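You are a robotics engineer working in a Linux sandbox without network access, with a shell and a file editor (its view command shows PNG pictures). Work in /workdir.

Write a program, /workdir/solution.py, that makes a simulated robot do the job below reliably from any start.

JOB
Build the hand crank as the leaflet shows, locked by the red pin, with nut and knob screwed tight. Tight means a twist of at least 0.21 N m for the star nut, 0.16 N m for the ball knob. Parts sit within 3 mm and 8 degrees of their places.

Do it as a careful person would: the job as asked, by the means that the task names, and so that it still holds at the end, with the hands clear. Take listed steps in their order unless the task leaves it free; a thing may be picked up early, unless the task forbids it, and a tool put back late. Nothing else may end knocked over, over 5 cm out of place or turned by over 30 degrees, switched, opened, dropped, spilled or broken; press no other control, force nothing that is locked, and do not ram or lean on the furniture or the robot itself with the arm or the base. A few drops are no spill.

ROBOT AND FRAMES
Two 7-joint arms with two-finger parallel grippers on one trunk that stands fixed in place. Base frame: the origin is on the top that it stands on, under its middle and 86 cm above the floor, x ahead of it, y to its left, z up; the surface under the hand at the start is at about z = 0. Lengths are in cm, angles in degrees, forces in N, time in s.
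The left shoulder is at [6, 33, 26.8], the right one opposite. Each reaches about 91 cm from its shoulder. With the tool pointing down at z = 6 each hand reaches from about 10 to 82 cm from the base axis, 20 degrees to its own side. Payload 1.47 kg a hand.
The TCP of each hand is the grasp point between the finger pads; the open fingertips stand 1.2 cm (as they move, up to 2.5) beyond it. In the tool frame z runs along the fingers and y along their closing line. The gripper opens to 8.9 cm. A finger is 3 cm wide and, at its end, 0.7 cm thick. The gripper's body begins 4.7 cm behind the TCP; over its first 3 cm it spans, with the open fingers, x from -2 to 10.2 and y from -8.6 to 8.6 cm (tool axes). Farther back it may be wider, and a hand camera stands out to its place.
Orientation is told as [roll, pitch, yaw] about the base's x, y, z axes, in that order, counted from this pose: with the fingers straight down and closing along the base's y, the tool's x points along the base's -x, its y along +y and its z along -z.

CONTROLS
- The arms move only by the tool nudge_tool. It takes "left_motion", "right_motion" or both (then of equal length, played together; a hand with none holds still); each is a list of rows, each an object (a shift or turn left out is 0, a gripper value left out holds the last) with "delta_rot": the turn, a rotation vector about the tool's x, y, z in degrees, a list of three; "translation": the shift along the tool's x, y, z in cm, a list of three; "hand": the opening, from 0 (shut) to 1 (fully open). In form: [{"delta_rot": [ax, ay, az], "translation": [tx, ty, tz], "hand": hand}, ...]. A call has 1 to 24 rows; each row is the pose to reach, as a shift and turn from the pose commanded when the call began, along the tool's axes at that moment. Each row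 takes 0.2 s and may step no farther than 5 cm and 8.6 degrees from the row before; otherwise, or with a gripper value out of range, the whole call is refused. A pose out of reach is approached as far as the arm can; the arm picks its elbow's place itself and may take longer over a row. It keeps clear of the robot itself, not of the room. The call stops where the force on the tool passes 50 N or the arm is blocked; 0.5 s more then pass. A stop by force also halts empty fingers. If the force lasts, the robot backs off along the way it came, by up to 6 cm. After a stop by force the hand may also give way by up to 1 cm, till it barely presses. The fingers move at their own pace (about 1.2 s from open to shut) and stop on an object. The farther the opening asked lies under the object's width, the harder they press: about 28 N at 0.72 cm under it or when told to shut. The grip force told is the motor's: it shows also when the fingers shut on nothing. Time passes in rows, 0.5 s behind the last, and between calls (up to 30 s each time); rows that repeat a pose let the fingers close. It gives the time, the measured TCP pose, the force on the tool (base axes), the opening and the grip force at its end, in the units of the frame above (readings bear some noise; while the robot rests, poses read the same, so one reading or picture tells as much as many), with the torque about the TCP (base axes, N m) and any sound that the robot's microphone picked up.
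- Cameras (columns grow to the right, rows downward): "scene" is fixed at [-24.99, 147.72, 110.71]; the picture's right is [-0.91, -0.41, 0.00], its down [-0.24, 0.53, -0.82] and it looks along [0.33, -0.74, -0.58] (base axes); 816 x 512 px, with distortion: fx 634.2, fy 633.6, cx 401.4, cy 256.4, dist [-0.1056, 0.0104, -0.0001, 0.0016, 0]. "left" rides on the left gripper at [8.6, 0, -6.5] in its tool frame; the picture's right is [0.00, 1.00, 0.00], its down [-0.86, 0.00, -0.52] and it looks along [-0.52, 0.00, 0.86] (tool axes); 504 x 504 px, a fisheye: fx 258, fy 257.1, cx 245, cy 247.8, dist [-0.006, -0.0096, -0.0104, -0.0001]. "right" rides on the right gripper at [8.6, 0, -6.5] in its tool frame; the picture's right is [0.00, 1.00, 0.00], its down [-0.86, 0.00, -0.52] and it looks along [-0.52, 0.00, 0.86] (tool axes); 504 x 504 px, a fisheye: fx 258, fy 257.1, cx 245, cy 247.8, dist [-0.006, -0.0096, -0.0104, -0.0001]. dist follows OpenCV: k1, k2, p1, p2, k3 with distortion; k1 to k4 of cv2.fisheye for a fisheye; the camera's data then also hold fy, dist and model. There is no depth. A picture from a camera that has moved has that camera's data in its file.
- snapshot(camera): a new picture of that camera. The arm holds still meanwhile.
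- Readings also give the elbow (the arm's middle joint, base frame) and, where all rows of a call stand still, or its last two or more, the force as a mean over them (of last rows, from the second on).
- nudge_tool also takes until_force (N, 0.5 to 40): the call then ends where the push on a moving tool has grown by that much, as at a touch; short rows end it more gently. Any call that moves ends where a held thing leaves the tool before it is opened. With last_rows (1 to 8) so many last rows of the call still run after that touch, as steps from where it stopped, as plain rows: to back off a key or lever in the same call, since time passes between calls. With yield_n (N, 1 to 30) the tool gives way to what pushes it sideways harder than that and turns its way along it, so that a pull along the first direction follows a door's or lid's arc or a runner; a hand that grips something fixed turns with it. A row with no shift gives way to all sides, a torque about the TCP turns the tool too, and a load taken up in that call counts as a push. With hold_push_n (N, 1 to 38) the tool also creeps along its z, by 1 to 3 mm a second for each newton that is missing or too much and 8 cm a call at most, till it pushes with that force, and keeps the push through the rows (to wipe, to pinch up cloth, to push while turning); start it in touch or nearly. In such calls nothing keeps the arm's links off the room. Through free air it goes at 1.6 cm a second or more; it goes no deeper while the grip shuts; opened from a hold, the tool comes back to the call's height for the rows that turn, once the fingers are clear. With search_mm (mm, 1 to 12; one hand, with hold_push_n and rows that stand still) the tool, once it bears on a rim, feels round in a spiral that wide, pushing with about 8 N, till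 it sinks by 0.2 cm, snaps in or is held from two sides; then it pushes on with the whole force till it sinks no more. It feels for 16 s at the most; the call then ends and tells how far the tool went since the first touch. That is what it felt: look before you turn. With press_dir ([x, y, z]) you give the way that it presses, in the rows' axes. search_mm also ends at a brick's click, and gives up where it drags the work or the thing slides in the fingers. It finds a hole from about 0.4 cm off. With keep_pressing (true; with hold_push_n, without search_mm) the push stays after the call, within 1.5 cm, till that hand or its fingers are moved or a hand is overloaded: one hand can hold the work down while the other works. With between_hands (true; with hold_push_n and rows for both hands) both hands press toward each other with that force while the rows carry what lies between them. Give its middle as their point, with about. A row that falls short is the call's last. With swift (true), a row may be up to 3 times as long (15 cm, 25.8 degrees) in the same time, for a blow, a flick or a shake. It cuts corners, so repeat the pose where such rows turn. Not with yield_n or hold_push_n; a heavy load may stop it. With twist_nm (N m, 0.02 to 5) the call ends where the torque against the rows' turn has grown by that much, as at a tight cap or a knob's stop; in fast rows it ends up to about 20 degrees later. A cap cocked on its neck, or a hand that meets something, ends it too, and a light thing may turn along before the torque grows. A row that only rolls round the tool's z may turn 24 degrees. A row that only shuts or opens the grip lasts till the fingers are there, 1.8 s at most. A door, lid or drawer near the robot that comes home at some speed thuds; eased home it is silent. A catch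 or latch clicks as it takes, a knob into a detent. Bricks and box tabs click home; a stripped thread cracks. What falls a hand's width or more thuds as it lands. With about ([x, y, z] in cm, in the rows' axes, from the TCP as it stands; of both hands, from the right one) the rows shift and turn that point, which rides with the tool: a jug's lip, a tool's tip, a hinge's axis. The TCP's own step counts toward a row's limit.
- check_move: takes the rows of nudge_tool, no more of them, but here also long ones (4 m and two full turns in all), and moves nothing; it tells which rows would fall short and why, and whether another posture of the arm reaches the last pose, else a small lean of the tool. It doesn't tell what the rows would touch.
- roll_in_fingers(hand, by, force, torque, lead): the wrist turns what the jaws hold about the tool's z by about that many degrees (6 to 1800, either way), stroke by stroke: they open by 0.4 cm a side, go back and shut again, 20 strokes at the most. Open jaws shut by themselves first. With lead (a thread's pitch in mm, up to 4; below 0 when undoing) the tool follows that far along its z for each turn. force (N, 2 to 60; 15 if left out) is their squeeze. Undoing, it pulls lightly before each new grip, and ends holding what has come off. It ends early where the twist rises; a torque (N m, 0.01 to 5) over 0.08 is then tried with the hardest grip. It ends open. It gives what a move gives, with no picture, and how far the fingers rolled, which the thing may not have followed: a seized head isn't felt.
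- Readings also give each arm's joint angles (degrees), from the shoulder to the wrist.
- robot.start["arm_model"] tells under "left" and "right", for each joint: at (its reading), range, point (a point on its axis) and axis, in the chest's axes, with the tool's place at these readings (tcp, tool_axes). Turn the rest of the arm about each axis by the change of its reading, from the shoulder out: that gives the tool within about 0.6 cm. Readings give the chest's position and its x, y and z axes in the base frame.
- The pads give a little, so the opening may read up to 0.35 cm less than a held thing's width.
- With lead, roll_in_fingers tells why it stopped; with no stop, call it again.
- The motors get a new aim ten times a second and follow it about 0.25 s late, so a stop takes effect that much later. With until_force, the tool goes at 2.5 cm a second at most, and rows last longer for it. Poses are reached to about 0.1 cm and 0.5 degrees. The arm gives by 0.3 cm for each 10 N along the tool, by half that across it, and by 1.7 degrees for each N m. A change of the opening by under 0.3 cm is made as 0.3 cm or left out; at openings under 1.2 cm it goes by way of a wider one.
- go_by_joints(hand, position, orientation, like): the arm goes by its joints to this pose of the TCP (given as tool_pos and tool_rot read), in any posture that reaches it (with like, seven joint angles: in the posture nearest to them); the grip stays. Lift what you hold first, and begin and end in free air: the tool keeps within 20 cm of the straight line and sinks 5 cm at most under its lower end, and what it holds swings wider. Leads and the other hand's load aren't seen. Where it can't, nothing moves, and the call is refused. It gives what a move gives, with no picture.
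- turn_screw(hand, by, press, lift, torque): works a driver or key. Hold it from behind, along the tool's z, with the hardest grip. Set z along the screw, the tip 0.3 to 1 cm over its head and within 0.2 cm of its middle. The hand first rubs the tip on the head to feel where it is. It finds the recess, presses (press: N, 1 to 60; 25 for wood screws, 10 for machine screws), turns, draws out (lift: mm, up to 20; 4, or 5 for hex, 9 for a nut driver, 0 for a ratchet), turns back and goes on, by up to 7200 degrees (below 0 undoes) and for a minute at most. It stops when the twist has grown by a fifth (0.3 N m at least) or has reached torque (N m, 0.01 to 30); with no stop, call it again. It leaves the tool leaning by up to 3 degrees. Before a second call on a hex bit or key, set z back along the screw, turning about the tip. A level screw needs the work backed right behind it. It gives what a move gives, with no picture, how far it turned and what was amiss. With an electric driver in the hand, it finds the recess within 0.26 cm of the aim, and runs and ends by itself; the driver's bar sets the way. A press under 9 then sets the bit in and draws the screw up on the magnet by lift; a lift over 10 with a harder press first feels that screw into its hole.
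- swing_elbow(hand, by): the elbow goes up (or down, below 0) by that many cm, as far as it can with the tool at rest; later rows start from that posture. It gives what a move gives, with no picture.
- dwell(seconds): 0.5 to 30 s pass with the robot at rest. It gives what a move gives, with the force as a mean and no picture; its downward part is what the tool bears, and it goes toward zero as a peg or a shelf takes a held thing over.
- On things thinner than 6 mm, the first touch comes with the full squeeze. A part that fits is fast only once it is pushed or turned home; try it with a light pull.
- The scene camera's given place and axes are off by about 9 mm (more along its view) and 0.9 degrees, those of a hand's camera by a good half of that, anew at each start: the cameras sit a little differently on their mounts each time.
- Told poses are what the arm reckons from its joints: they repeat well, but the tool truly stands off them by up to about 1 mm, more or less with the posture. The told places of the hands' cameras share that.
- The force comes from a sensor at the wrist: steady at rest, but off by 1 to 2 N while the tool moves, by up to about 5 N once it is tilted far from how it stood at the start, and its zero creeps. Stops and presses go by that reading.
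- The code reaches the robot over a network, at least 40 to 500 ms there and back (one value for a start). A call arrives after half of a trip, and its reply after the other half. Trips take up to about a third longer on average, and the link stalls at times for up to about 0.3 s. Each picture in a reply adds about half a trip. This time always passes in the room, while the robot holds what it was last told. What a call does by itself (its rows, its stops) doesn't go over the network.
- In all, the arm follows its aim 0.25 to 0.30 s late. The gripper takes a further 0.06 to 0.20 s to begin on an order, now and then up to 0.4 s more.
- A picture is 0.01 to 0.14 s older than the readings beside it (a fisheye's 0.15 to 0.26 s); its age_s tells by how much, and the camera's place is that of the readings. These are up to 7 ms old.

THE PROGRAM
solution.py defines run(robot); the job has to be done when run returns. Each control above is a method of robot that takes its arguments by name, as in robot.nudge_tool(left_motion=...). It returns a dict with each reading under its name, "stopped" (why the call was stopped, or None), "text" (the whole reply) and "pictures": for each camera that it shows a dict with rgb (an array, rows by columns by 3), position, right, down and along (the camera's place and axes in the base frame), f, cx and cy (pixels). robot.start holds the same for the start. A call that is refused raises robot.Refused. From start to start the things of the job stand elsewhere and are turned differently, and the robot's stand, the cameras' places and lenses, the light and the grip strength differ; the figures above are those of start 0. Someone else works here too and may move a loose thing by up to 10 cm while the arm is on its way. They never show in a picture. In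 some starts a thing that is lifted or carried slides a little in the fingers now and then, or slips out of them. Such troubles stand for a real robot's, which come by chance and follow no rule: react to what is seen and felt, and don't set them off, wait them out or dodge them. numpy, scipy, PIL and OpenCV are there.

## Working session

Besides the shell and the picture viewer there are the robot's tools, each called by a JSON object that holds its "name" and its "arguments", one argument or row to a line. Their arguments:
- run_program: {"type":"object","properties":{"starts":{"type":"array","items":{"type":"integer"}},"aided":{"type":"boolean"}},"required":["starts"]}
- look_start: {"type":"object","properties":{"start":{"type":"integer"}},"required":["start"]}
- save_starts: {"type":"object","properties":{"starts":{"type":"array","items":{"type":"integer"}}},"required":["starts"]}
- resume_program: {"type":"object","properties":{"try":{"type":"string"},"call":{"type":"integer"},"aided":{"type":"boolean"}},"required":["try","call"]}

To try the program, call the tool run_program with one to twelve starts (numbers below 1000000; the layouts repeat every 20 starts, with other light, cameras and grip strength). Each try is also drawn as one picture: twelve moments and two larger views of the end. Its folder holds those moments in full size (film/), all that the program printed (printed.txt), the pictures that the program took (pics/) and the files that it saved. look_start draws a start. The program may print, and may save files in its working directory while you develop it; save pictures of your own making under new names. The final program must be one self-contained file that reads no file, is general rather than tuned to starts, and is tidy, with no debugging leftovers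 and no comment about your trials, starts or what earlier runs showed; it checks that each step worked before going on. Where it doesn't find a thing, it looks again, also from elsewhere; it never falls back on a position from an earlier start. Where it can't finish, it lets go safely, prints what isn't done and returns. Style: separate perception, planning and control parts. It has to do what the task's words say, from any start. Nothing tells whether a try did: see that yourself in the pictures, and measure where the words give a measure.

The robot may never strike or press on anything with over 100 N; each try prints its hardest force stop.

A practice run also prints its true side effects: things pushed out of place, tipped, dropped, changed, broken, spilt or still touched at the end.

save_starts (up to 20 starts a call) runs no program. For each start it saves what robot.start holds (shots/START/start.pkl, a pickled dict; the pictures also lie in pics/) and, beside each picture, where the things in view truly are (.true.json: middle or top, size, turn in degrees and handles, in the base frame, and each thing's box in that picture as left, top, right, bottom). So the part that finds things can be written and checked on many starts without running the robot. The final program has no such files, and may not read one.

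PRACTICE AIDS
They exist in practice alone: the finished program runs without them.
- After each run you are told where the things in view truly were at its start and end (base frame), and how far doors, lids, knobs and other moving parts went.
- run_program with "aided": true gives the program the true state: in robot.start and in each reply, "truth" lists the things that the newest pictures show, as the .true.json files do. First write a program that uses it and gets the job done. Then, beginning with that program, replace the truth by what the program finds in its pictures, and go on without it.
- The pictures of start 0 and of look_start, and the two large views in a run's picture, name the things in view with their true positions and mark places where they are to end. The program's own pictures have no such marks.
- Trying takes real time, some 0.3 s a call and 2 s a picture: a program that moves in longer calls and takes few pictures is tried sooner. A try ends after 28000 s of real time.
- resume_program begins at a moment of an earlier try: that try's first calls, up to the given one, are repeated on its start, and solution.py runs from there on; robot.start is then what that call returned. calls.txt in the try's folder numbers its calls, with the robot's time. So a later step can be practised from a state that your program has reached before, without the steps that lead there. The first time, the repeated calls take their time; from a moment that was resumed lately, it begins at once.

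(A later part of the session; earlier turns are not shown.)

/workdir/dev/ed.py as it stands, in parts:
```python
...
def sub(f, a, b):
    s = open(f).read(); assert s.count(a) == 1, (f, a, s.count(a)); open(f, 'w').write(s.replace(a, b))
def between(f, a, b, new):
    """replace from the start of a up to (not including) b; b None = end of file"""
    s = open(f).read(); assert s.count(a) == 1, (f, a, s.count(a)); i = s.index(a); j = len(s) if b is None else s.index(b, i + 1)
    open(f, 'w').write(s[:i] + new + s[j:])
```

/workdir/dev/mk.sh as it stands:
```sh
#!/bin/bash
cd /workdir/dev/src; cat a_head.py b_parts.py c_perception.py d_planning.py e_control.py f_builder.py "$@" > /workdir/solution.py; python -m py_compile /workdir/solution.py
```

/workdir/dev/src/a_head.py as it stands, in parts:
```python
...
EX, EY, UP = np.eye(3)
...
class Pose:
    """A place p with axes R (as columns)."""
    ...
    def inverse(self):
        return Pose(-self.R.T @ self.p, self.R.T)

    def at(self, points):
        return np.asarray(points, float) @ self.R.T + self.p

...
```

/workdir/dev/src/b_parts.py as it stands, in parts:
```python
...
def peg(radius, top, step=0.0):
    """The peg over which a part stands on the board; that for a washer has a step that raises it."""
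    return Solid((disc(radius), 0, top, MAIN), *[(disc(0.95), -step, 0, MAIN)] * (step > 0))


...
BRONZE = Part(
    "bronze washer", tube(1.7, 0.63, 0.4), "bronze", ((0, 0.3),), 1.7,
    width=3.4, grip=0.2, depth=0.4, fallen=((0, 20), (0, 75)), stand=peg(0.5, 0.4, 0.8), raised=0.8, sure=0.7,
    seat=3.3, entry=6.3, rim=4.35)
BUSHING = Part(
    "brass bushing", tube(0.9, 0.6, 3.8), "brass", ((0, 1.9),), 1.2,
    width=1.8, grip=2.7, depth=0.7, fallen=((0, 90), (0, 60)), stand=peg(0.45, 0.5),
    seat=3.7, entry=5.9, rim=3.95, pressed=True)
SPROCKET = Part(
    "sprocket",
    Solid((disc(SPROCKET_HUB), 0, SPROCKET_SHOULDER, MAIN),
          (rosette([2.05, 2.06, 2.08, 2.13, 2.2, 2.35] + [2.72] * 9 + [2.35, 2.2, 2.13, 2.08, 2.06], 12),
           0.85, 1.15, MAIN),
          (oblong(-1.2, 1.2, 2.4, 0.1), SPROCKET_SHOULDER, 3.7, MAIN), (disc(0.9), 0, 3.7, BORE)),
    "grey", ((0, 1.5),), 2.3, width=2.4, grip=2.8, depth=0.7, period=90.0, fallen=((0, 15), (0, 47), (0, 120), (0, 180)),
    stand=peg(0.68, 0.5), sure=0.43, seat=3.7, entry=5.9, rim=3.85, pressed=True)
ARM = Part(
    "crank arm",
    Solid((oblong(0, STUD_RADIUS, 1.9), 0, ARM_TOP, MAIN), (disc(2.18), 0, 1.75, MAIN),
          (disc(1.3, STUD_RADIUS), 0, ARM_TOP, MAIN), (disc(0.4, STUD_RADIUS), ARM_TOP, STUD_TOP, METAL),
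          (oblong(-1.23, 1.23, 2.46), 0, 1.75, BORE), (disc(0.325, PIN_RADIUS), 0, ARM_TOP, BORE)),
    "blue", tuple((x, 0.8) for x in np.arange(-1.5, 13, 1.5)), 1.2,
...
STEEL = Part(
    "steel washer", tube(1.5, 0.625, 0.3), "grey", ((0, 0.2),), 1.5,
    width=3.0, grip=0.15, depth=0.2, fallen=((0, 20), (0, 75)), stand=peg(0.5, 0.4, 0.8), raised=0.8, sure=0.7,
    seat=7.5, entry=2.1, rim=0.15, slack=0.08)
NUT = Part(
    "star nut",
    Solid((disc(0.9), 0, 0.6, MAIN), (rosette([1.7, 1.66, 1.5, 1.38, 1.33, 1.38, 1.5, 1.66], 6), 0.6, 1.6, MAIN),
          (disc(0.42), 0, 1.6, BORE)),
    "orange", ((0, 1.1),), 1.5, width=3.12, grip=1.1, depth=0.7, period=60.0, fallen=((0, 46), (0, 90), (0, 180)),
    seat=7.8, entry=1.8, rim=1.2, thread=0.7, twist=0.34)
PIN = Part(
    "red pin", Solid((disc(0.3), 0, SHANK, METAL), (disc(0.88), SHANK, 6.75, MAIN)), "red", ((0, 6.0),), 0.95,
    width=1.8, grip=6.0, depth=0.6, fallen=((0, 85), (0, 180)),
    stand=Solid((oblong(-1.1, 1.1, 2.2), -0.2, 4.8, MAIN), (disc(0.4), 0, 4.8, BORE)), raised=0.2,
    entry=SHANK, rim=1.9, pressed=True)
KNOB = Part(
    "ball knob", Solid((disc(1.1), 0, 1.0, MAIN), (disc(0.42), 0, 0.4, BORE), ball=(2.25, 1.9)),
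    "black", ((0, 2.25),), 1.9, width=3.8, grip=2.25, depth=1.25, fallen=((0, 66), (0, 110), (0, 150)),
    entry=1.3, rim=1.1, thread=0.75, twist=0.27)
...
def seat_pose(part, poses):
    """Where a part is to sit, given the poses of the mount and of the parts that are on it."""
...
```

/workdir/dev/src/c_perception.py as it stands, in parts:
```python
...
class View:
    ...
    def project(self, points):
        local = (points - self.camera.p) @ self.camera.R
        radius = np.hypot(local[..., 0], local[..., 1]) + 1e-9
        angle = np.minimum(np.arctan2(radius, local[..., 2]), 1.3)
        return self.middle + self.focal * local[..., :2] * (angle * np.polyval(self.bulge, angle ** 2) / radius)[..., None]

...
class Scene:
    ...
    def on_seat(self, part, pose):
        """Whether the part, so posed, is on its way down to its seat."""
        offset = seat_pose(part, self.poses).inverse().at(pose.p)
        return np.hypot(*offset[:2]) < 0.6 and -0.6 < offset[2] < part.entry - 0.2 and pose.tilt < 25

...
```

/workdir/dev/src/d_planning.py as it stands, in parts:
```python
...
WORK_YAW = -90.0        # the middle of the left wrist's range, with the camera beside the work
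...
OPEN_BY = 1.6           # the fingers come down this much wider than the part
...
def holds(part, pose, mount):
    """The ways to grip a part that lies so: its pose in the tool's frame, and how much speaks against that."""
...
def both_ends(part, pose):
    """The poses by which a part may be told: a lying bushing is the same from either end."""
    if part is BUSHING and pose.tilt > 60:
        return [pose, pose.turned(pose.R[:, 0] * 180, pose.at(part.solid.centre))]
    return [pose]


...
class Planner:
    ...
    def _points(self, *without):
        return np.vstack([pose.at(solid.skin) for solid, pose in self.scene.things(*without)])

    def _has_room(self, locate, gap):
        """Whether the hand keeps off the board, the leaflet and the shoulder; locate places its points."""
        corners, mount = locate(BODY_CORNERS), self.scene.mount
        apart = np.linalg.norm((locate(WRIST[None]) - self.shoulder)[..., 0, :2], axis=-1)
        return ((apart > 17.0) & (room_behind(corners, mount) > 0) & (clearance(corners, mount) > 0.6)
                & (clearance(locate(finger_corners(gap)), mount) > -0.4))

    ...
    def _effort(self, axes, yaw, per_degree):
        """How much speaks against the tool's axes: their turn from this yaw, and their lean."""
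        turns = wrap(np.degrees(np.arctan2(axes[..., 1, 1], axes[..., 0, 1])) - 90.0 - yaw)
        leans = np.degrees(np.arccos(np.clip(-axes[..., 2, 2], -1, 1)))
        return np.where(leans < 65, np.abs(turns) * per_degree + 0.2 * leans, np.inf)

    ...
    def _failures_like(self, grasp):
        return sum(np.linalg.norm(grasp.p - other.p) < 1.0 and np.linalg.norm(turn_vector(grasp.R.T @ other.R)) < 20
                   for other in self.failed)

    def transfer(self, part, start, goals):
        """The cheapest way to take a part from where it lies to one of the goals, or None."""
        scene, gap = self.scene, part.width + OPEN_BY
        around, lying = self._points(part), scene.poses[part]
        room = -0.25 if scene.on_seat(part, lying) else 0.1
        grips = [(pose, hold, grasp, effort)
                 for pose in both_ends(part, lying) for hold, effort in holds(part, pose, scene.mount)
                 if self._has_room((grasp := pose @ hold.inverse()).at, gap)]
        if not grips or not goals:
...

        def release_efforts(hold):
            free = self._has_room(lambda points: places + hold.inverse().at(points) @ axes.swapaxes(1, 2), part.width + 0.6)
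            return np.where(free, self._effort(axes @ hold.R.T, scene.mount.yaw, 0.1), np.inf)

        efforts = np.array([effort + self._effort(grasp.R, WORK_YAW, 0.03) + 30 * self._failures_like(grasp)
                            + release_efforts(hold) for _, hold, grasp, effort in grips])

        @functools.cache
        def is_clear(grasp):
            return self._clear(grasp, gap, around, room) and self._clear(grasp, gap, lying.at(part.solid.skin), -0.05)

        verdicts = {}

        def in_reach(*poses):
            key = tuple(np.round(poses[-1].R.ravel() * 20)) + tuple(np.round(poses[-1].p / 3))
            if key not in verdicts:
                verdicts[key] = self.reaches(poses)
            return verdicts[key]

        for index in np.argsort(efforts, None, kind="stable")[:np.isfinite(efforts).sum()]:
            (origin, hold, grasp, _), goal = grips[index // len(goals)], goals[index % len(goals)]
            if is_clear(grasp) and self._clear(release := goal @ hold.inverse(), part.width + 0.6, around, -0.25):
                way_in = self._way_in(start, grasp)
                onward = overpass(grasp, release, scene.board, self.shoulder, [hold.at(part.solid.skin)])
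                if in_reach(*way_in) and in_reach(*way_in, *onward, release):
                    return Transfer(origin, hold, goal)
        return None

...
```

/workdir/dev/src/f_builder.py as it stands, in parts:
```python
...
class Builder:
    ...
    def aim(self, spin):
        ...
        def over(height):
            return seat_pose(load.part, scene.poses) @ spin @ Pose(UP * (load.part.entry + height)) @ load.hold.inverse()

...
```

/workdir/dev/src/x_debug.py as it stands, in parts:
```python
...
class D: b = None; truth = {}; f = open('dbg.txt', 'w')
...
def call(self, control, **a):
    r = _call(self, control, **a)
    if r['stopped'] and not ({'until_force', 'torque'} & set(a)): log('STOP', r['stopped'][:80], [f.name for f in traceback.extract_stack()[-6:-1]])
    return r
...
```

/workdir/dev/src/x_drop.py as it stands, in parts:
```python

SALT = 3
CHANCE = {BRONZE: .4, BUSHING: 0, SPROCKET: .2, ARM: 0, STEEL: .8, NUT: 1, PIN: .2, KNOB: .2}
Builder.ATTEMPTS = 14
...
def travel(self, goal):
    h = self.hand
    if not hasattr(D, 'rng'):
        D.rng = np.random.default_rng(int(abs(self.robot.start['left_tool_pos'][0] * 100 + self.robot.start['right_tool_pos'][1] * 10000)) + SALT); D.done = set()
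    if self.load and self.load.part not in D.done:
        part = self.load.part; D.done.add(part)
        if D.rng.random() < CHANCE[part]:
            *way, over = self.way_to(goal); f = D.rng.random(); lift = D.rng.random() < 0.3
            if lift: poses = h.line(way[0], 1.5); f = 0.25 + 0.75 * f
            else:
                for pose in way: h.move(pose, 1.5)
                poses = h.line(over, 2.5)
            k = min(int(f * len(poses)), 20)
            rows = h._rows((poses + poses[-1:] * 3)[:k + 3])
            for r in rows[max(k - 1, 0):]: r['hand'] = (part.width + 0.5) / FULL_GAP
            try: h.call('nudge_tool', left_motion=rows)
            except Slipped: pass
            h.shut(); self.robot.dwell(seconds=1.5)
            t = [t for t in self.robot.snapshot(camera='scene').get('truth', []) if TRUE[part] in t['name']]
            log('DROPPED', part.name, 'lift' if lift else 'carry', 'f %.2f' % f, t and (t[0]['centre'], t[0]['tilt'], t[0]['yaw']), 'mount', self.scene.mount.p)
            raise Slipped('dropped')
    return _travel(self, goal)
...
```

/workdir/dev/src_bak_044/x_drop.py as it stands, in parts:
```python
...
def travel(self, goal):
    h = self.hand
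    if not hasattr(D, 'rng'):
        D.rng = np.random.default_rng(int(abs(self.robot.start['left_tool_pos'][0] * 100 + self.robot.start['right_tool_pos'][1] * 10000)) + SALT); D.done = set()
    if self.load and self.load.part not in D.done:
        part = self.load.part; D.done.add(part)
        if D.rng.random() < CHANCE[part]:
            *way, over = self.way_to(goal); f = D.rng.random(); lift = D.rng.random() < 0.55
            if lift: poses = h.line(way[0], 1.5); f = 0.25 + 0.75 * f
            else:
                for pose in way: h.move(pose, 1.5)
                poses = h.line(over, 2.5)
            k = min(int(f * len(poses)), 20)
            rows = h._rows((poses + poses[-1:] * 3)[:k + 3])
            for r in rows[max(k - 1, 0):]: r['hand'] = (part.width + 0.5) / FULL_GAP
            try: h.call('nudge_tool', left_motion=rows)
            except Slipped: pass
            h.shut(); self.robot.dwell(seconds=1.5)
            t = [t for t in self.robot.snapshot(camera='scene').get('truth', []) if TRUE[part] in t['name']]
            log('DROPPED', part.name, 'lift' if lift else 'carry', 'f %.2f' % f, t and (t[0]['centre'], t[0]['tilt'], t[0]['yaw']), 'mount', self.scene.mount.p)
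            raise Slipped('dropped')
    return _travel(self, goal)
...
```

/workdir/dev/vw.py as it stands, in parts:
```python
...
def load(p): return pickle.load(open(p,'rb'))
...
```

```bash
cd /workdir/dev; python - <<'EOF'
from ed import *
sub('b_parts.py','''period=90.0, fallen=((0, 15), (0, 47), (0, 120), (0, 180)),
    stand=peg(0.68, 0.5), sure=0.43, seat=3.7, entry=5.9, rim=3.85, pressed=True)''','''period=90.0,
    fallen=((0, 15), (0, 47), (0, 120), (0, 180)), stand=peg(0.68, 0.5), sure=0.43,
    seat=3.7, entry=5.9, rim=3.85, pressed=True)''')
sub('c_perception.py','''        return self.middle + self.focal * local[..., :2] * (angle * np.polyval(self.bulge, angle ** 2) / radius)[..., None]''','''        bent = angle * np.polyval(self.bulge, angle ** 2)
        return self.middle + self.focal * local[..., :2] * (bent / radius)[..., None]''')
sub('f_builder.py','''            return seat_pose(load.part, scene.poses) @ spin @ Pose(UP * (load.part.entry + height)) @ load.hold.inverse()''','''            raised = Pose(UP * (load.part.entry + height))
            return seat_pose(load.part, scene.poses) @ spin @ raised @ load.hold.inverse()''')
between('d_planning.py','    def transfer(self, part, start, goals):','        @functools.cache','''    def _options(self, part, goals):
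        """The choices of (origin, hold, grasp, goal) that leave the hand room, the least effort first."""
        mount, places, axes = self.scene.mount, np.array([[g.p] for g in goals]), np.array([g.R for g in goals])
        grips, efforts = [], []
        for origin in both_ends(part, self.scene.poses[part]):
            for hold, effort in holds(part, origin, mount):
                tool = hold.inverse()
                grasp = origin @ tool
                if self._has_room(grasp.at, part.width + OPEN_BY):
                    free = self._has_room(lambda points: places + tool.at(points) @ axes.swapaxes(1, 2),
                                          part.width + 0.6)
                    effort += self._effort(grasp.R, WORK_YAW, 0.03) + 30 * self._failures_like(grasp)
                    efforts.append(np.where(free, effort + self._effort(axes @ tool.R, mount.yaw, 0.1), np.inf))
                    grips.append((origin, hold, grasp))
        for index in np.argsort(efforts, None, kind="stable")[:np.isfinite(efforts).sum()]:
            yield *grips[index // len(goals)], goals[index % len(goals)]

    def transfer(self, part, start, goals):
        """The cheapest way to take a part from where it lies to one of the goals, or None."""
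        scene, gap, verdicts = self.scene, part.width + OPEN_BY, {}
        around, lying = self._points(part), scene.poses[part]
        room = -0.25 if scene.on_seat(part, lying) else 0.1

''')
sub('d_planning.py','''        verdicts = {}

        def in_reach''','''        def in_reach''')
sub('d_planning.py','''        for index in np.argsort(efforts, None, kind="stable")[:np.isfinite(efforts).sum()]:
            (origin, hold, grasp, _), goal = grips[index // len(goals)], goals[index % len(goals)]
''','''        for origin, hold, grasp, goal in self._options(part, goals) if goals else ():
''')
sub('x_drop.py','''SALT = 3
CHANCE = {BRONZE: .4, BUSHING: 0, SPROCKET: .2, ARM: 0, STEEL: .8, NUT: 1, PIN: .2, KNOB: .2}''','''SALT = 4
CHANCE = {BRONZE: .35, BUSHING: .4, SPROCKET: .4, ARM: .35, STEEL: .4, NUT: .3, PIN: .45, KNOB: .45}''')
sub('x_drop.py','lift = D.rng.random() < 0.3','lift = D.rng.random() < 0.5')
sub('x_debug.py',"{'until_force', 'torque'}","{'until_force', 'torque', 'search_mm'}")
EOF
awk 'length>120' src/[a-f]_*.py; timeout 200 python t17.py 051_start10:nut 044_start0:nut 2>&1 | tail -12; timeout 300 python t7.py 2>&1 | grep -E "plan|PLAN|False|Error|error" | tail -8; ./mk.sh x_debug.py x_drop.py && echo built
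```

```text
051_start10:nut true t180 y-27 t180 y-147 d[0.02 0.03 0.05] 14s
   seat None 0s
   rest lean 170 at [-1.05  0.   -0.5 ] goal t180 grasp y3 l10 release y-102 l10 5s
   drag (array([32.95, 27.57,  8.49]), -135, 30, array([-3. , -5.2,  0. ]))
   then None
044_start0:nut true t180 y-90 t179 y-150 d[-0.1  -0.07  0.05] 21s
   seat None 0s
   rest lean 120 at [-1.17 -0.   -0.35] goal t90 grasp y-120 l60 release y-90 l30 4s
   drag (array([24.39, 30.73,  7.36]), -90, 0, array([ 1.55, -5.8 ,  0.  ]))
   then lean 60 at [-0.55 -0.   -0.42] goal t0 grasp y-90 l30 release y-90 l60
  plan bronze washer lean 0 grasp [21.86 42.96  6.32] y-90 release [31.36 30.95  8.84] y-90 0.7
  plan brass bushing lean 0 grasp [25.37 50.45  7.78] y-75 release [31.36 30.95 11.5 ] y-90 0.9
  plan sprocket lean 0 grasp [33.37 43.95  7.87] y-90 release [31.36 30.95 11.59] y-90 0.1
  plan crank arm lean 0 grasp [36.85 12.94  5.77] y-90 release [31.36 30.95 11.39] y-90 0.5
  plan steel washer lean 7 grasp [20.98 35.21  6.54] y-120 release [31.36 31.24 13.28] y-90 0.6
  plan star nut lean 0 grasp [21.36 16.95  6.14] y-90 release [31.36 30.95 13.96] y-90 0.2
  plan red pin lean 0 grasp [26.32  1.4  11.35] y-90 release [31.35 24.45 12.85] y-90 1.0
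  plan ball knob lean 0 grasp [23.35  8.94  6.69] y-90 release [31.35 18.45 13.51] y-90 1.0
built
```

{"name": "run_program", "arguments": {
  "starts": [2,5,6,8,9,11,13,14],
  "aided": true
}}

```text
start 2: the program ran to its end; ended at 2087 s after 1238 calls; force stops 0; side effects: none; picture: runs/052_start2/film.png
truly, at the start (base frame, cm): bronze thrust washer middle [26.8, 48.0, 4.3], turned -90.0 degrees; brass bushing middle [30.3, 55.5, 5.2], turned -90.0 degrees; chain sprocket middle [38.3, 49.0, 5.1], turned -90.0 degrees; crank arm middle [41.8, 12.2, 4.5], turned -90.0 degrees; steel top washer middle [25.8, 40.0, 4.2], turned -90.0 degrees; lock pin middle [31.3, 6.5, 6.9], turned -90.0 degrees; star nut middle [26.3, 22.0, 4.1], turned -90.0 degrees; ball knob middle [28.3, 14.0, 5.3], turned -90.0 degrees; plywood sample middle [30.0, 71.0, 0.6], turned 90.0 degrees; nail middle [56.0, -15.0, 8.1], slid to 0.0 (shut 0.0, open 3.6); burred steel strip middle [41.0, -15.0, 0.3], turned 86.0 degrees; bright steel slide plate middle [29.0, 91.0, 0.4], turned 90.0 degrees; crank mount middle [36.3, 31.0, 8.1], turned -90.0 degrees; crank parts board middle [34.3, 31.0, 4.3], turned -90.0 degrees
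truly, at the end (base frame, cm): brass bushing middle [36.3, 36.1, 8.9], turned -76.0 degrees; chain sprocket middle [36.3, 36.1, 8.9], turned -90.0 degrees; crank arm middle [36.3, 30.3, 10.0], turned -90.0 degrees; lock pin middle [31.3, 6.5, 6.9], turned -90.0 degrees; star nut middle [26.3, 22.0, 4.1], turned -90.0 degrees; ball knob middle [28.3, 14.0, 5.3], turned -90.0 degrees; crank mount middle [36.3, 31.1, 8.1], turned -90.0 degrees; crank parts board middle [34.3, 31.0, 4.3], turned -90.0 degrees; corded drill middle [39.1, -40.1, 3.1], turned -180.0 degrees; crank leaflet middle [58.0, 28.0, 13.0], turned -90.0 degrees; drill trigger middle [37.1, -38.4, 2.3], slid to -0.0 (shut 0.0, open 0.8); wing nut middle [58.4, 42.1, 38.1], turned 102.0 degrees; drill chuck middle [50.6, -33.5, 3.1], turned to 0.0 degrees (shut 0.0, open 360.0); bottom right sixteen-drawer parts cabinet drawer middle [61.3, 40.5, 38.9], slid to 0.0 (shut 0.0, open 12.5); burred steel strip middle [41.0, -15.0, 0.3], turned 86.0 degrees; nail middle [56.0, -15.0, 8.1], slid to 0.0 (shut 0.0, open 3.6)
truly, parts that move: nail slides from 0 (shut) to 36 (open) mm: 0 at the start, 0 to 0 on the way, 0 at the end; drill chuck turns from 0 (shut) to 360 (open) degrees: 0 at the start, 0 to 0 on the way, 0 at the end; bottom third sixteen-drawer parts cabinet drawer slides from 0 (shut) to 125 (open) mm: 0 at the start, 0 to 0 on the way, 0 at the end; bottom right sixteen-drawer parts cabinet drawer slides from 0 (shut) to 125 (open) mm: 0 at the start, 0 to 0 on the way, 0 at the end; drill trigger slides from 0 (shut) to 8 (open) mm: -0 at the start, -0 to -0 on the way, -0 at the end
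brass bushing: dropped
steel washer: dropped
steel washer: it slipped out of the fingers
steel washer: it is nowhere to be seen
steel washer: it is nowhere to be seen
steel washer: it is nowhere to be seen
steel washer: it is nowhere to be seen
steel washer: it is nowhere to be seen
steel washer: it is nowhere to be seen
steel washer: it is nowhere to be seen
steel washer: it can't be gripped where it lies
steel washer: it is nowhere to be seen
steel washer: it is nowhere to be seen
steel washer: it is nowhere to be seen
steel washer: it is nowhere to be seen
Stopped: the steel washer could not be fitted
Not fitted: steel washer, star nut, red pin, ball knob

start 5: the program ran to its end; ended at 1949 s after 1096 calls; force stops 0; side effects: none; picture: runs/052_start5/film.png
truly, at the start (base frame, cm): bronze thrust washer middle [26.8, 38.0, 4.3], turned -90.0 degrees; brass bushing middle [30.3, 45.5, 5.2], turned -90.0 degrees; chain sprocket middle [38.3, 39.0, 5.1], turned -90.0 degrees; crank arm middle [41.8, 2.2, 4.5], turned -90.0 degrees; steel top washer middle [25.8, 30.0, 4.2], turned -90.0 degrees; lock pin middle [31.3, -3.5, 6.9], turned -90.0 degrees; star nut middle [26.3, 12.0, 4.1], turned -90.0 degrees; ball knob middle [28.3, 4.0, 5.3], turned -90.0 degrees; nut middle [58.4, 41.8, 37.6], turned 102.0 degrees; wing nut middle [58.4, 32.1, 38.1], turned 102.0 degrees; bottom third sixteen-drawer parts cabinet drawer middle [61.3, 40.2, 38.9], slid to 0.0 (shut 0.0, open 12.5); bottom right sixteen-drawer parts cabinet drawer middle [61.3, 30.5, 38.9], slid to 0.0 (shut 0.0, open 12.5); crank mount middle [36.3, 21.0, 8.1], turned -90.0 degrees; crank leaflet middle [58.0, 18.0, 13.0], turned -90.0 degrees; crank parts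 board middle [34.3, 21.0, 4.3], turned -90.0 degrees; plywood sample middle [30.0, 61.0, 0.6], turned 90.0 degrees
truly, at the end (base frame, cm): chain sprocket middle [36.3, 26.1, 8.9], turned -91.0 degrees; crank arm middle [36.2, 20.3, 9.9], turned -91.0 degrees; steel top washer middle [36.3, 26.1, 10.9], turned -60.0 degrees; lock pin middle [36.2, 19.6, 8.0], turned -117.0 degrees; star nut middle [36.3, 26.1, 11.9], turned -30.0 degrees; ball knob middle [36.1, 13.4, 11.5], turned -90.0 degrees; crank mount middle [36.3, 21.1, 8.1], turned -90.0 degrees; crank parts board middle [34.3, 21.0, 4.3], turned -90.0 degrees; burred steel strip middle [41.0, -25.0, 0.3], turned 86.0 degrees; nail middle [56.0, -25.0, 8.1], slid to 0.0 (shut 0.0, open 3.6); crank leaflet middle [58.0, 18.0, 13.0], turned -90.0 degrees; corded drill middle [39.1, -50.1, 3.1], turned -180.0 degrees; block with a started nail middle [56.0, -25.0, 3.2], turned 83.0 degrees; drill trigger middle [37.1, -48.4, 2.3], slid to -0.0 (shut 0.0, open 0.8); drill chuck middle [50.6, -43.5, 3.1], turned to 0.0 degrees (shut 0.0, open 360.0); plywood sample middle [30.0, 61.0, 0.6], turned 90.0 degrees
truly, parts that move: bottom third sixteen-drawer parts cabinet drawer slides from 0 (shut) to 125 (open) mm: 0 at the start, 0 to 0 on the way, 0 at the end; bottom right sixteen-drawer parts cabinet drawer slides from 0 (shut) to 125 (open) mm: 0 at the start, 0 to 0 on the way, 0 at the end; nail slides from 0 (shut) to 36 (open) mm: 0 at the start, 0 to 0 on the way, 0 at the end; drill trigger slides from 0 (shut) to 8 (open) mm: -0 at the start, -0 to -0 on the way, -0 at the end; drill chuck turns from 0 (shut) to 360 (open) degrees: 0 at the start, 0 to 0 on the way, 0 at the end
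sprocket: dropped
crank arm: dropped
steel washer: dropped
star nut: dropped
red pin: dropped
The crank is built, locked and screwed tight.

start 6: the program ran to its end; ended at 1840 s after 949 calls; force stops 0; side effects: none; picture: runs/052_start6/film.png
truly, at the start (base frame, cm): bronze thrust washer middle [26.8, 48.0, 4.3], turned -90.0 degrees; brass bushing middle [30.3, 55.5, 5.2], turned -90.0 degrees; chain sprocket middle [38.3, 49.0, 5.1], turned -90.0 degrees; crank arm middle [41.8, 12.2, 4.5], turned -90.0 degrees; steel top washer middle [25.8, 40.0, 4.2], turned -90.0 degrees; lock pin middle [31.3, 6.5, 6.9], turned -90.0 degrees; star nut middle [26.3, 22.0, 4.1], turned -90.0 degrees; ball knob middle [28.3, 14.0, 5.3], turned -90.0 degrees; nail middle [56.0, -15.0, 8.1], slid to 0.0 (shut 0.0, open 3.6); block with a started nail middle [56.0, -15.0, 3.2], turned 83.0 degrees; burred steel strip middle [41.0, -15.0, 0.3], turned 86.0 degrees; crank leaflet middle [58.0, 28.0, 13.0], turned -90.0 degrees; crank mount middle [36.3, 31.0, 8.1], turned -90.0 degrees; crank parts board middle [34.3, 31.0, 4.3], turned -90.0 degrees; plywood sample middle [30.0, 71.0, 0.6], turned 90.0 degrees; bottom right sixteen-drawer parts cabinet drawer middle [61.3, 40.5, 38.9], slid to 0.0 (shut 0.0, open 12.5)
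truly, at the end (base frame, cm): chain sprocket middle [36.3, 36.1, 8.9], turned 0.0 degrees; crank arm middle [36.3, 30.2, 9.9], turned -90.0 degrees; steel top washer middle [36.3, 36.0, 10.9], turned -90.0 degrees; lock pin middle [36.3, 29.6, 8.0], turned -90.0 degrees; star nut middle [36.4, 36.0, 11.9], turned -111.0 degrees; ball knob middle [36.3, 23.4, 11.5], turned -89.0 degrees; crank mount middle [36.3, 31.0, 8.1], turned -90.0 degrees; crank parts board middle [34.3, 31.0, 4.3], turned -90.0 degrees; corded drill middle [39.1, -40.1, 3.1], turned 180.0 degrees; crank leaflet middle [58.0, 28.0, 13.0], turned -90.0 degrees; drill trigger middle [37.0, -38.4, 2.3], slid to -0.0 (shut 0.0, open 0.8); wing nut middle [58.4, 42.0, 38.1], turned 102.0 degrees; drill chuck middle [50.6, -33.5, 3.1], turned to 0.0 degrees (shut 0.0, open 360.0); bottom right sixteen-drawer parts cabinet drawer middle [61.3, 40.5, 38.9], slid to 0.0 (shut 0.0, open 12.5); burred steel strip middle [41.0, -15.0, 0.3], turned 86.0 degrees; nail middle [56.0, -15.0, 8.1], slid to 0.0 (shut 0.0, open 3.6)
truly, parts that move: nail slides from 0 (shut) to 36 (open) mm: 0 at the start, 0 to 0 on the way, 0 at the end; bottom right sixteen-drawer parts cabinet drawer slides from 0 (shut) to 125 (open) mm: 0 at the start, 0 to 0 on the way, 0 at the end; drill trigger slides from 0 (shut) to 8 (open) mm: -0 at the start, -0 to -0 on the way, -0 at the end; drill chuck turns from 0 (shut) to 360 (open) degrees: 0 at the start, 0 to 0 on the way, 0 at the end; bottom third sixteen-drawer parts cabinet drawer slides from 0 (shut) to 125 (open) mm: 0 at the start, 0 to 0 on the way, 0 at the end
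bronze washer: dropped
brass bushing: dropped
sprocket: dropped
steel washer: dropped
steel washer: the fingers missed it
The crank is built, locked and screwed tight.

start 8: the program ran to its end; ended at 1540 s after 1061 calls; force stops 0; side effects: none; picture: runs/052_start8/film.png
truly, at the start (base frame, cm): bronze thrust washer middle [26.8, 38.0, 4.3], turned -90.0 degrees; brass bushing middle [30.3, 45.5, 5.2], turned -90.0 degrees; chain sprocket middle [38.3, 39.0, 5.1], turned -90.0 degrees; crank arm middle [41.8, 2.2, 4.5], turned -90.0 degrees; steel top washer middle [25.8, 30.0, 4.2], turned -90.0 degrees; lock pin middle [31.3, -3.5, 6.9], turned -90.0 degrees; star nut middle [26.3, 12.0, 4.1], turned -90.0 degrees; ball knob middle [28.3, 4.0, 5.3], turned -90.0 degrees; nut middle [58.4, 41.8, 37.6], turned 102.0 degrees; bottom third sixteen-drawer parts cabinet drawer middle [61.3, 40.2, 38.9], slid to 0.0 (shut 0.0, open 12.5); wing nut middle [58.4, 32.1, 38.1], turned 102.0 degrees; bottom right sixteen-drawer parts cabinet drawer middle [61.3, 30.5, 38.9], slid to 0.0 (shut 0.0, open 12.5); paint can lid middle [58.0, 60.0, 9.8], turned -90.0 degrees; plywood sample middle [30.0, 61.0, 0.6], turned 90.0 degrees; crank mount middle [36.3, 21.0, 8.1], turned -90.0 degrees; crank leaflet middle [58.0, 18.0, 13.0], turned -90.0 degrees
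truly, at the end (base frame, cm): chain sprocket middle [36.2, 26.1, 8.9], turned -90.0 degrees; crank arm middle [36.2, 20.3, 9.9], turned -90.0 degrees; steel top washer middle [36.2, 26.1, 10.9], turned -135.0 degrees; lock pin middle [36.2, 19.6, 8.0], turned -90.0 degrees; star nut middle [36.2, 26.1, 11.9], turned -108.0 degrees; ball knob middle [36.1, 13.4, 12.2], turned -10.0 degrees; crank mount middle [36.2, 21.1, 8.1], turned -90.0 degrees; crank parts board middle [34.3, 21.0, 4.3], turned -90.0 degrees; burred steel strip middle [41.0, -25.0, 0.3], turned 86.0 degrees; nail middle [56.0, -25.0, 8.1], slid to 0.0 (shut 0.0, open 3.6); bottom right sixteen-drawer parts cabinet drawer middle [61.3, 30.5, 38.9], slid to 0.0 (shut 0.0, open 12.5); crank leaflet middle [58.0, 18.0, 13.0], turned -90.0 degrees; corded drill middle [39.1, -50.1, 3.1], turned -180.0 degrees; block with a started nail middle [56.0, -25.0, 3.2], turned 83.0 degrees; drill trigger middle [37.1, -48.4, 2.3], slid to -0.0 (shut 0.0, open 0.8); drill chuck middle [50.6, -43.5, 3.1], turned to 0.0 degrees (shut 0.0, open 360.0)
truly, parts that move: bottom third sixteen-drawer parts cabinet drawer slides from 0 (shut) to 125 (open) mm: 0 at the start, 0 to 0 on the way, 0 at the end; bottom right sixteen-drawer parts cabinet drawer slides from 0 (shut) to 125 (open) mm: 0 at the start, 0 to 0 on the way, 0 at the end; nail slides from 0 (shut) to 36 (open) mm: 0 at the start, 0 to 0 on the way, 0 at the end; drill chuck turns from 0 (shut) to 360 (open) degrees: 0 at the start, 0 to 0 on the way, 0 at the end; drill trigger slides from 0 (shut) to 8 (open) mm: -0 at the start, -0 to -0 on the way, -0 at the end
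steel washer: dropped
ball knob: dropped
Stopped: the ball knob could not be fitted
Not fitted: ball knob

start 9: the program ran to its end; ended at 1316 s after 747 calls; force stops 0; side effects: none; picture: runs/052_start9/film.png
truly, at the start (base frame, cm): bronze thrust washer middle [21.8, 43.0, 4.3], turned -90.0 degrees; brass bushing middle [25.3, 50.5, 5.2], turned -90.0 degrees; chain sprocket middle [33.3, 44.0, 5.1], turned -90.0 degrees; crank arm middle [36.8, 7.2, 4.5], turned -90.0 degrees; steel top washer middle [20.8, 35.0, 4.2], turned -90.0 degrees; lock pin middle [26.3, 1.5, 6.9], turned -90.0 degrees; star nut middle [21.3, 17.0, 4.1], turned -90.0 degrees; ball knob middle [23.3, 9.0, 5.3], turned -90.0 degrees; nut middle [53.4, 46.8, 37.6], turned 102.0 degrees; wing nut middle [53.4, 37.0, 38.1], turned 102.0 degrees; bottom third sixteen-drawer parts cabinet drawer middle [56.3, 45.2, 38.9], slid to 0.0 (shut 0.0, open 12.5); bottom second sixteen-drawer parts cabinet drawer middle [56.3, 54.9, 38.9], slid to 0.0 (shut 0.0, open 12.5); bottom right sixteen-drawer parts cabinet drawer middle [56.3, 35.5, 38.9], slid to 0.0 (shut 0.0, open 12.5); crank leaflet middle [53.0, 23.0, 13.0], turned -90.0 degrees; crank mount middle [31.3, 26.0, 8.1], turned -90.0 degrees; crank parts board middle [29.3, 26.0, 4.3], turned -90.0 degrees
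truly, at the end (base frame, cm): chain sprocket middle [31.2, 31.0, 8.9], turned 0.0 degrees; crank arm middle [31.2, 25.2, 9.9], turned -90.0 degrees; steel top washer middle [31.2, 31.1, 10.9], turned -60.0 degrees; lock pin middle [31.2, 24.5, 8.0], turned -91.0 degrees; star nut middle [31.2, 31.0, 11.9], turned -109.0 degrees; ball knob middle [31.2, 18.4, 11.5], turned -85.0 degrees; crank mount middle [31.2, 26.0, 8.1], turned -90.0 degrees; crank parts board middle [29.3, 26.0, 4.3], turned -90.0 degrees; wing nut middle [53.4, 37.0, 38.1], turned 102.0 degrees; bottom right sixteen-drawer parts cabinet drawer middle [56.3, 35.5, 38.9], slid to 0.0 (shut 0.0, open 12.5); crank leaflet middle [53.0, 23.0, 13.0], turned -90.0 degrees; nail middle [51.0, -20.0, 8.1], slid to 0.0 (shut 0.0, open 3.6); nut middle [53.4, 46.8, 37.6], turned 102.0 degrees; corded drill middle [34.1, -45.1, 3.1], turned 180.0 degrees; bottom third sixteen-drawer parts cabinet drawer middle [56.3, 45.2, 38.9], slid to 0.0 (shut 0.0, open 12.5); burred steel strip middle [36.0, -20.0, 0.3], turned 86.0 degrees
truly, parts that move: bottom third sixteen-drawer parts cabinet drawer slides from 0 (shut) to 125 (open) mm: 0 at the start, 0 to 0 on the way, 0 at the end; bottom second sixteen-drawer parts cabinet drawer slides from 0 (shut) to 125 (open) mm: 0 at the start, 0 to 0 on the way, 0 at the end; bottom right sixteen-drawer parts cabinet drawer slides from 0 (shut) to 125 (open) mm: 0 at the start, 0 to 0 on the way, 0 at the end; nail slides from 0 (shut) to 36 (open) mm: 0 at the start, 0 to 0 on the way, 0 at the end; drill chuck turns from 0 (shut) to 360 (open) degrees: 0 at the start, 0 to 0 on the way, 0 at the end
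bronze washer: dropped
sprocket: dropped
ball knob: it is no longer where it was
The crank is built, locked and screwed tight.

start 11: the program ran to its end; ended at 1719 s after 988 calls; force stops 0; side effects: none; picture: runs/052_start11/film.png
truly, at the start (base frame, cm): bronze thrust washer middle [21.8, 38.0, 4.3], turned -90.0 degrees; brass bushing middle [25.3, 45.5, 5.2], turned -90.0 degrees; chain sprocket middle [33.3, 39.0, 5.1], turned -90.0 degrees; crank arm middle [36.8, 2.2, 4.5], turned -90.0 degrees; steel top washer middle [20.8, 30.0, 4.2], turned -90.0 degrees; lock pin middle [26.3, -3.5, 6.9], turned -90.0 degrees; star nut middle [21.3, 12.0, 4.1], turned -90.0 degrees; ball knob middle [23.3, 4.0, 5.3], turned -90.0 degrees; crank leaflet middle [53.0, 18.0, 13.0], turned -90.0 degrees; crank mount middle [31.3, 21.0, 8.1], turned -90.0 degrees; bright steel slide plate middle [24.0, 81.0, 0.4], turned 90.0 degrees; plywood sample middle [25.0, 61.0, 0.6], turned 90.0 degrees; crank parts board middle [29.3, 21.0, 4.3], turned -90.0 degrees; bottom right sixteen-drawer parts cabinet drawer middle [56.3, 30.5, 38.9], slid to 0.0 (shut 0.0, open 12.5); washer middle [38.0, 75.0, 0.1], turned 90.0 degrees; washer middle [38.0, 79.0, 0.1], turned 90.0 degrees
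truly, at the end (base frame, cm): bronze thrust washer middle [31.4, 26.1, 6.8], turned -30.0 degrees; chain sprocket middle [31.4, 26.1, 8.9], turned -90.0 degrees; crank arm middle [31.4, 20.3, 9.9], turned -90.0 degrees; steel top washer middle [31.4, 26.1, 10.9], turned -121.0 degrees; lock pin middle [31.4, 19.6, 8.0], turned -19.0 degrees; star nut middle [31.3, 26.1, 11.9], turned -49.0 degrees; ball knob middle [31.4, 13.4, 11.5], turned -88.0 degrees; crank mount middle [31.4, 21.1, 8.1], turned -90.0 degrees; crank parts board middle [29.3, 21.0, 4.3], turned -90.0 degrees; bottom right sixteen-drawer parts cabinet drawer middle [56.3, 30.5, 38.9], slid to 0.0 (shut 0.0, open 12.5); nail middle [51.0, -25.0, 8.1], slid to 0.0 (shut 0.0, open 3.6); bottom third sixteen-drawer parts cabinet drawer middle [56.3, 40.2, 38.9], slid to 0.0 (shut 0.0, open 12.5); crank leaflet middle [53.0, 18.0, 13.0], turned -90.0 degrees; burred steel strip middle [36.0, -25.0, 0.3], turned 86.0 degrees; block with a started nail middle [51.0, -25.0, 3.2], turned 83.0 degrees; corded drill middle [34.1, -50.1, 3.1], turned -180.0 degrees
truly, parts that move: bottom right sixteen-drawer parts cabinet drawer slides from 0 (shut) to 125 (open) mm: 0 at the start, 0 to 0 on the way, 0 at the end; nail slides from 0 (shut) to 36 (open) mm: 0 at the start, 0 to 0 on the way, 0 at the end; drill chuck turns from 0 (shut) to 360 (open) degrees: 0 at the start, 0 to 0 on the way, 0 at the end; bottom second sixteen-drawer parts cabinet drawer slides from 0 (shut) to 125 (open) mm: 0 at the start, 0 to 0 on the way, 0 at the end; bottom third sixteen-drawer parts cabinet drawer slides from 0 (shut) to 125 (open) mm: 0 at the start, 0 to 0 on the way, 0 at the end; bottom left sixteen-drawer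 parts cabinet drawer slides from 0 (shut) to 125 (open) mm: 0 at the start, 0 to 0 on the way, 0 at the end
sprocket: dropped
crank arm: it is no longer where it was
star nut: dropped
red pin: dropped
red pin: the fingers met something beside it
red pin: the fingers met something beside it
The crank is built, locked and screwed tight.

start 13: the program ran to its end; ended at 1433 s after 821 calls; force stops 0; side effects: none; picture: runs/052_start13/film.png
truly, at the start (base frame, cm): bronze thrust washer middle [26.8, 48.0, 4.3], turned -90.0 degrees; brass bushing middle [30.3, 55.5, 5.2], turned -90.0 degrees; chain sprocket middle [38.3, 49.0, 5.1], turned -90.0 degrees; crank arm middle [41.8, 12.2, 4.5], turned -90.0 degrees; steel top washer middle [25.8, 40.0, 4.2], turned -90.0 degrees; lock pin middle [31.3, 6.5, 6.9], turned -90.0 degrees; star nut middle [26.3, 22.0, 4.1], turned -90.0 degrees; ball knob middle [28.3, 14.0, 5.3], turned -90.0 degrees; nut middle [58.4, 51.8, 37.6], turned 102.0 degrees; wing nut middle [58.4, 42.0, 38.1], turned 102.0 degrees; bottom third sixteen-drawer parts cabinet drawer middle [61.3, 50.2, 38.9], slid to 0.0 (shut 0.0, open 12.5); bottom second sixteen-drawer parts cabinet drawer middle [61.3, 59.9, 38.9], slid to 0.0 (shut 0.0, open 12.5); bottom right sixteen-drawer parts cabinet drawer middle [61.3, 40.5, 38.9], slid to 0.0 (shut 0.0, open 12.5); nail middle [56.0, -15.0, 8.1], slid to 0.0 (shut 0.0, open 3.6); block with a started nail middle [56.0, -15.0, 3.2], turned 83.0 degrees; paint can lid middle [58.0, 70.0, 9.8], turned -90.0 degrees
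truly, at the end (base frame, cm): chain sprocket middle [36.3, 36.0, 8.9], turned -91.0 degrees; crank arm middle [36.3, 30.2, 9.9], turned -91.0 degrees; steel top washer middle [36.4, 36.0, 10.9], turned -91.0 degrees; lock pin middle [36.3, 29.5, 8.0], turned -90.0 degrees; star nut middle [36.4, 36.0, 11.9], turned -170.0 degrees; ball knob middle [36.2, 23.4, 11.5], turned -120.0 degrees; crank mount middle [36.3, 31.0, 8.1], turned -90.0 degrees; crank parts board middle [34.3, 31.0, 4.3], turned -90.0 degrees; corded drill middle [39.1, -40.1, 3.1], turned 180.0 degrees; crank leaflet middle [58.0, 28.0, 13.0], turned -90.0 degrees; drill trigger middle [37.0, -38.4, 2.3], slid to -0.0 (shut 0.0, open 0.8); wing nut middle [58.4, 42.0, 38.1], turned 102.0 degrees; drill chuck middle [50.6, -33.5, 3.1], turned to 0.0 degrees (shut 0.0, open 360.0); bottom right sixteen-drawer parts cabinet drawer middle [61.3, 40.5, 38.9], slid to 0.0 (shut 0.0, open 12.5); burred steel strip middle [41.0, -15.0, 0.3], turned 86.0 degrees; nail middle [56.0, -15.0, 8.1], slid to 0.0 (shut 0.0, open 3.6)
truly, parts that move: bottom third sixteen-drawer parts cabinet drawer slides from 0 (shut) to 125 (open) mm: 0 at the start, 0 to 0 on the way, 0 at the end; bottom second sixteen-drawer parts cabinet drawer slides from 0 (shut) to 125 (open) mm: 0 at the start, 0 to 0 on the way, 0 at the end; bottom right sixteen-drawer parts cabinet drawer slides from 0 (shut) to 125 (open) mm: 0 at the start, 0 to 0 on the way, 0 at the end; nail slides from 0 (shut) to 36 (open) mm: 0 at the start, 0 to 0 on the way, 0 at the end; drill trigger slides from 0 (shut) to 8 (open) mm: -0 at the start, -0 to -0 on the way, -0 at the end; drill chuck turns from 0 (shut) to 360 (open) degrees: 0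 at the start, 0 to 0 on the way, 0 at the end
bronze washer: dropped
brass bushing: dropped
star nut: dropped
ball knob: dropped
The crank is built, locked and screwed tight.

start 14: the program ran to its end; ended at 1398 s after 773 calls; force stops 1, the hardest at 50 N; side effects: none; picture: runs/052_start14/film.png
truly, at the start (base frame, cm): bronze thrust washer middle [26.8, 38.0, 4.3], turned -90.0 degrees; brass bushing middle [30.3, 45.5, 5.2], turned -90.0 degrees; chain sprocket middle [38.3, 39.0, 5.1], turned -90.0 degrees; crank arm middle [41.8, 2.2, 4.5], turned -90.0 degrees; steel top washer middle [25.8, 30.0, 4.2], turned -90.0 degrees; lock pin middle [31.3, -3.5, 6.9], turned -90.0 degrees; star nut middle [26.3, 12.0, 4.1], turned -90.0 degrees; ball knob middle [28.3, 4.0, 5.3], turned -90.0 degrees; nut middle [58.4, 41.8, 37.6], turned 102.0 degrees; wing nut middle [58.4, 32.0, 38.1], turned 102.0 degrees; bottom third sixteen-drawer parts cabinet drawer middle [61.3, 40.2, 38.9], slid to 0.0 (shut 0.0, open 12.5); nut middle [61.6, 38.7, 37.6], turned 70.0 degrees; bottom second sixteen-drawer parts cabinet drawer middle [61.3, 49.9, 38.9], slid to 0.0 (shut 0.0, open 12.5); bottom right sixteen-drawer parts cabinet drawer middle [61.3, 30.5, 38.9], slid to 0.0 (shut 0.0, open 12.5); wing nut middle [61.6, 29.0, 38.1], turned 70.0 degrees; bottom left sixteen-drawer parts cabinet drawer middle [61.3, 59.6, 38.9], slid to 0.0 (shut 0.0, open 12.5)
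truly, at the end (base frame, cm): chain sprocket middle [36.2, 26.1, 8.9], turned -90.0 degrees; crank arm middle [36.2, 20.3, 9.9], turned -90.0 degrees; steel top washer middle [36.2, 26.1, 10.9], turned -90.0 degrees; lock pin middle [36.2, 19.6, 8.0], turned -88.0 degrees; star nut middle [36.2, 26.1, 11.9], turned -110.0 degrees; ball knob middle [36.2, 13.5, 11.5], turned -88.0 degrees; crank mount middle [36.2, 21.1, 8.1], turned -90.0 degrees; crank parts board middle [34.3, 21.0, 4.3], turned -90.0 degrees; wing nut middle [58.4, 32.0, 38.1], turned 102.0 degrees; burred steel strip middle [41.0, -25.0, 0.3], turned 86.0 degrees; nail middle [56.0, -25.0, 8.1], slid to 0.0 (shut 0.0, open 3.6); bottom right sixteen-drawer parts cabinet drawer middle [61.3, 30.5, 38.9], slid to 0.0 (shut 0.0, open 12.5); crank leaflet middle [58.0, 18.0, 13.0], turned -90.0 degrees; bottom third sixteen-drawer parts cabinet drawer middle [61.3, 40.2, 38.9], slid to 0.0 (shut 0.0, open 12.5); corded drill middle [39.1, -50.1, 3.1], turned 180.0 degrees; block with a started nail middle [56.0, -25.0, 3.2], turned 83.0 degrees
truly, parts that move: bottom third sixteen-drawer parts cabinet drawer slides from 0 (shut) to 125 (open) mm: 0 at the start, 0 to 0 on the way, 0 at the end; bottom second sixteen-drawer parts cabinet drawer slides from 0 (shut) to 125 (open) mm: 0 at the start, 0 to 0 on the way, 0 at the end; bottom right sixteen-drawer parts cabinet drawer slides from 0 (shut) to 125 (open) mm: 0 at the start, 0 to 0 on the way, 0 at the end; bottom left sixteen-drawer parts cabinet drawer slides from 0 (shut) to 125 (open) mm: 0 at the start, 0 to 0 on the way, 0 at the end; nail slides from 0 (shut) to 36 (open) mm: 0 at the start, 0 to 0 on the way, 0 at the end; drill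 chuck turns from 0 (shut) to 360 (open) degrees: 0 at the start, 0 to 0 on the way, 0 at the end
brass bushing: dropped
crank arm: dropped
The crank is built, locked and screwed tight.
```

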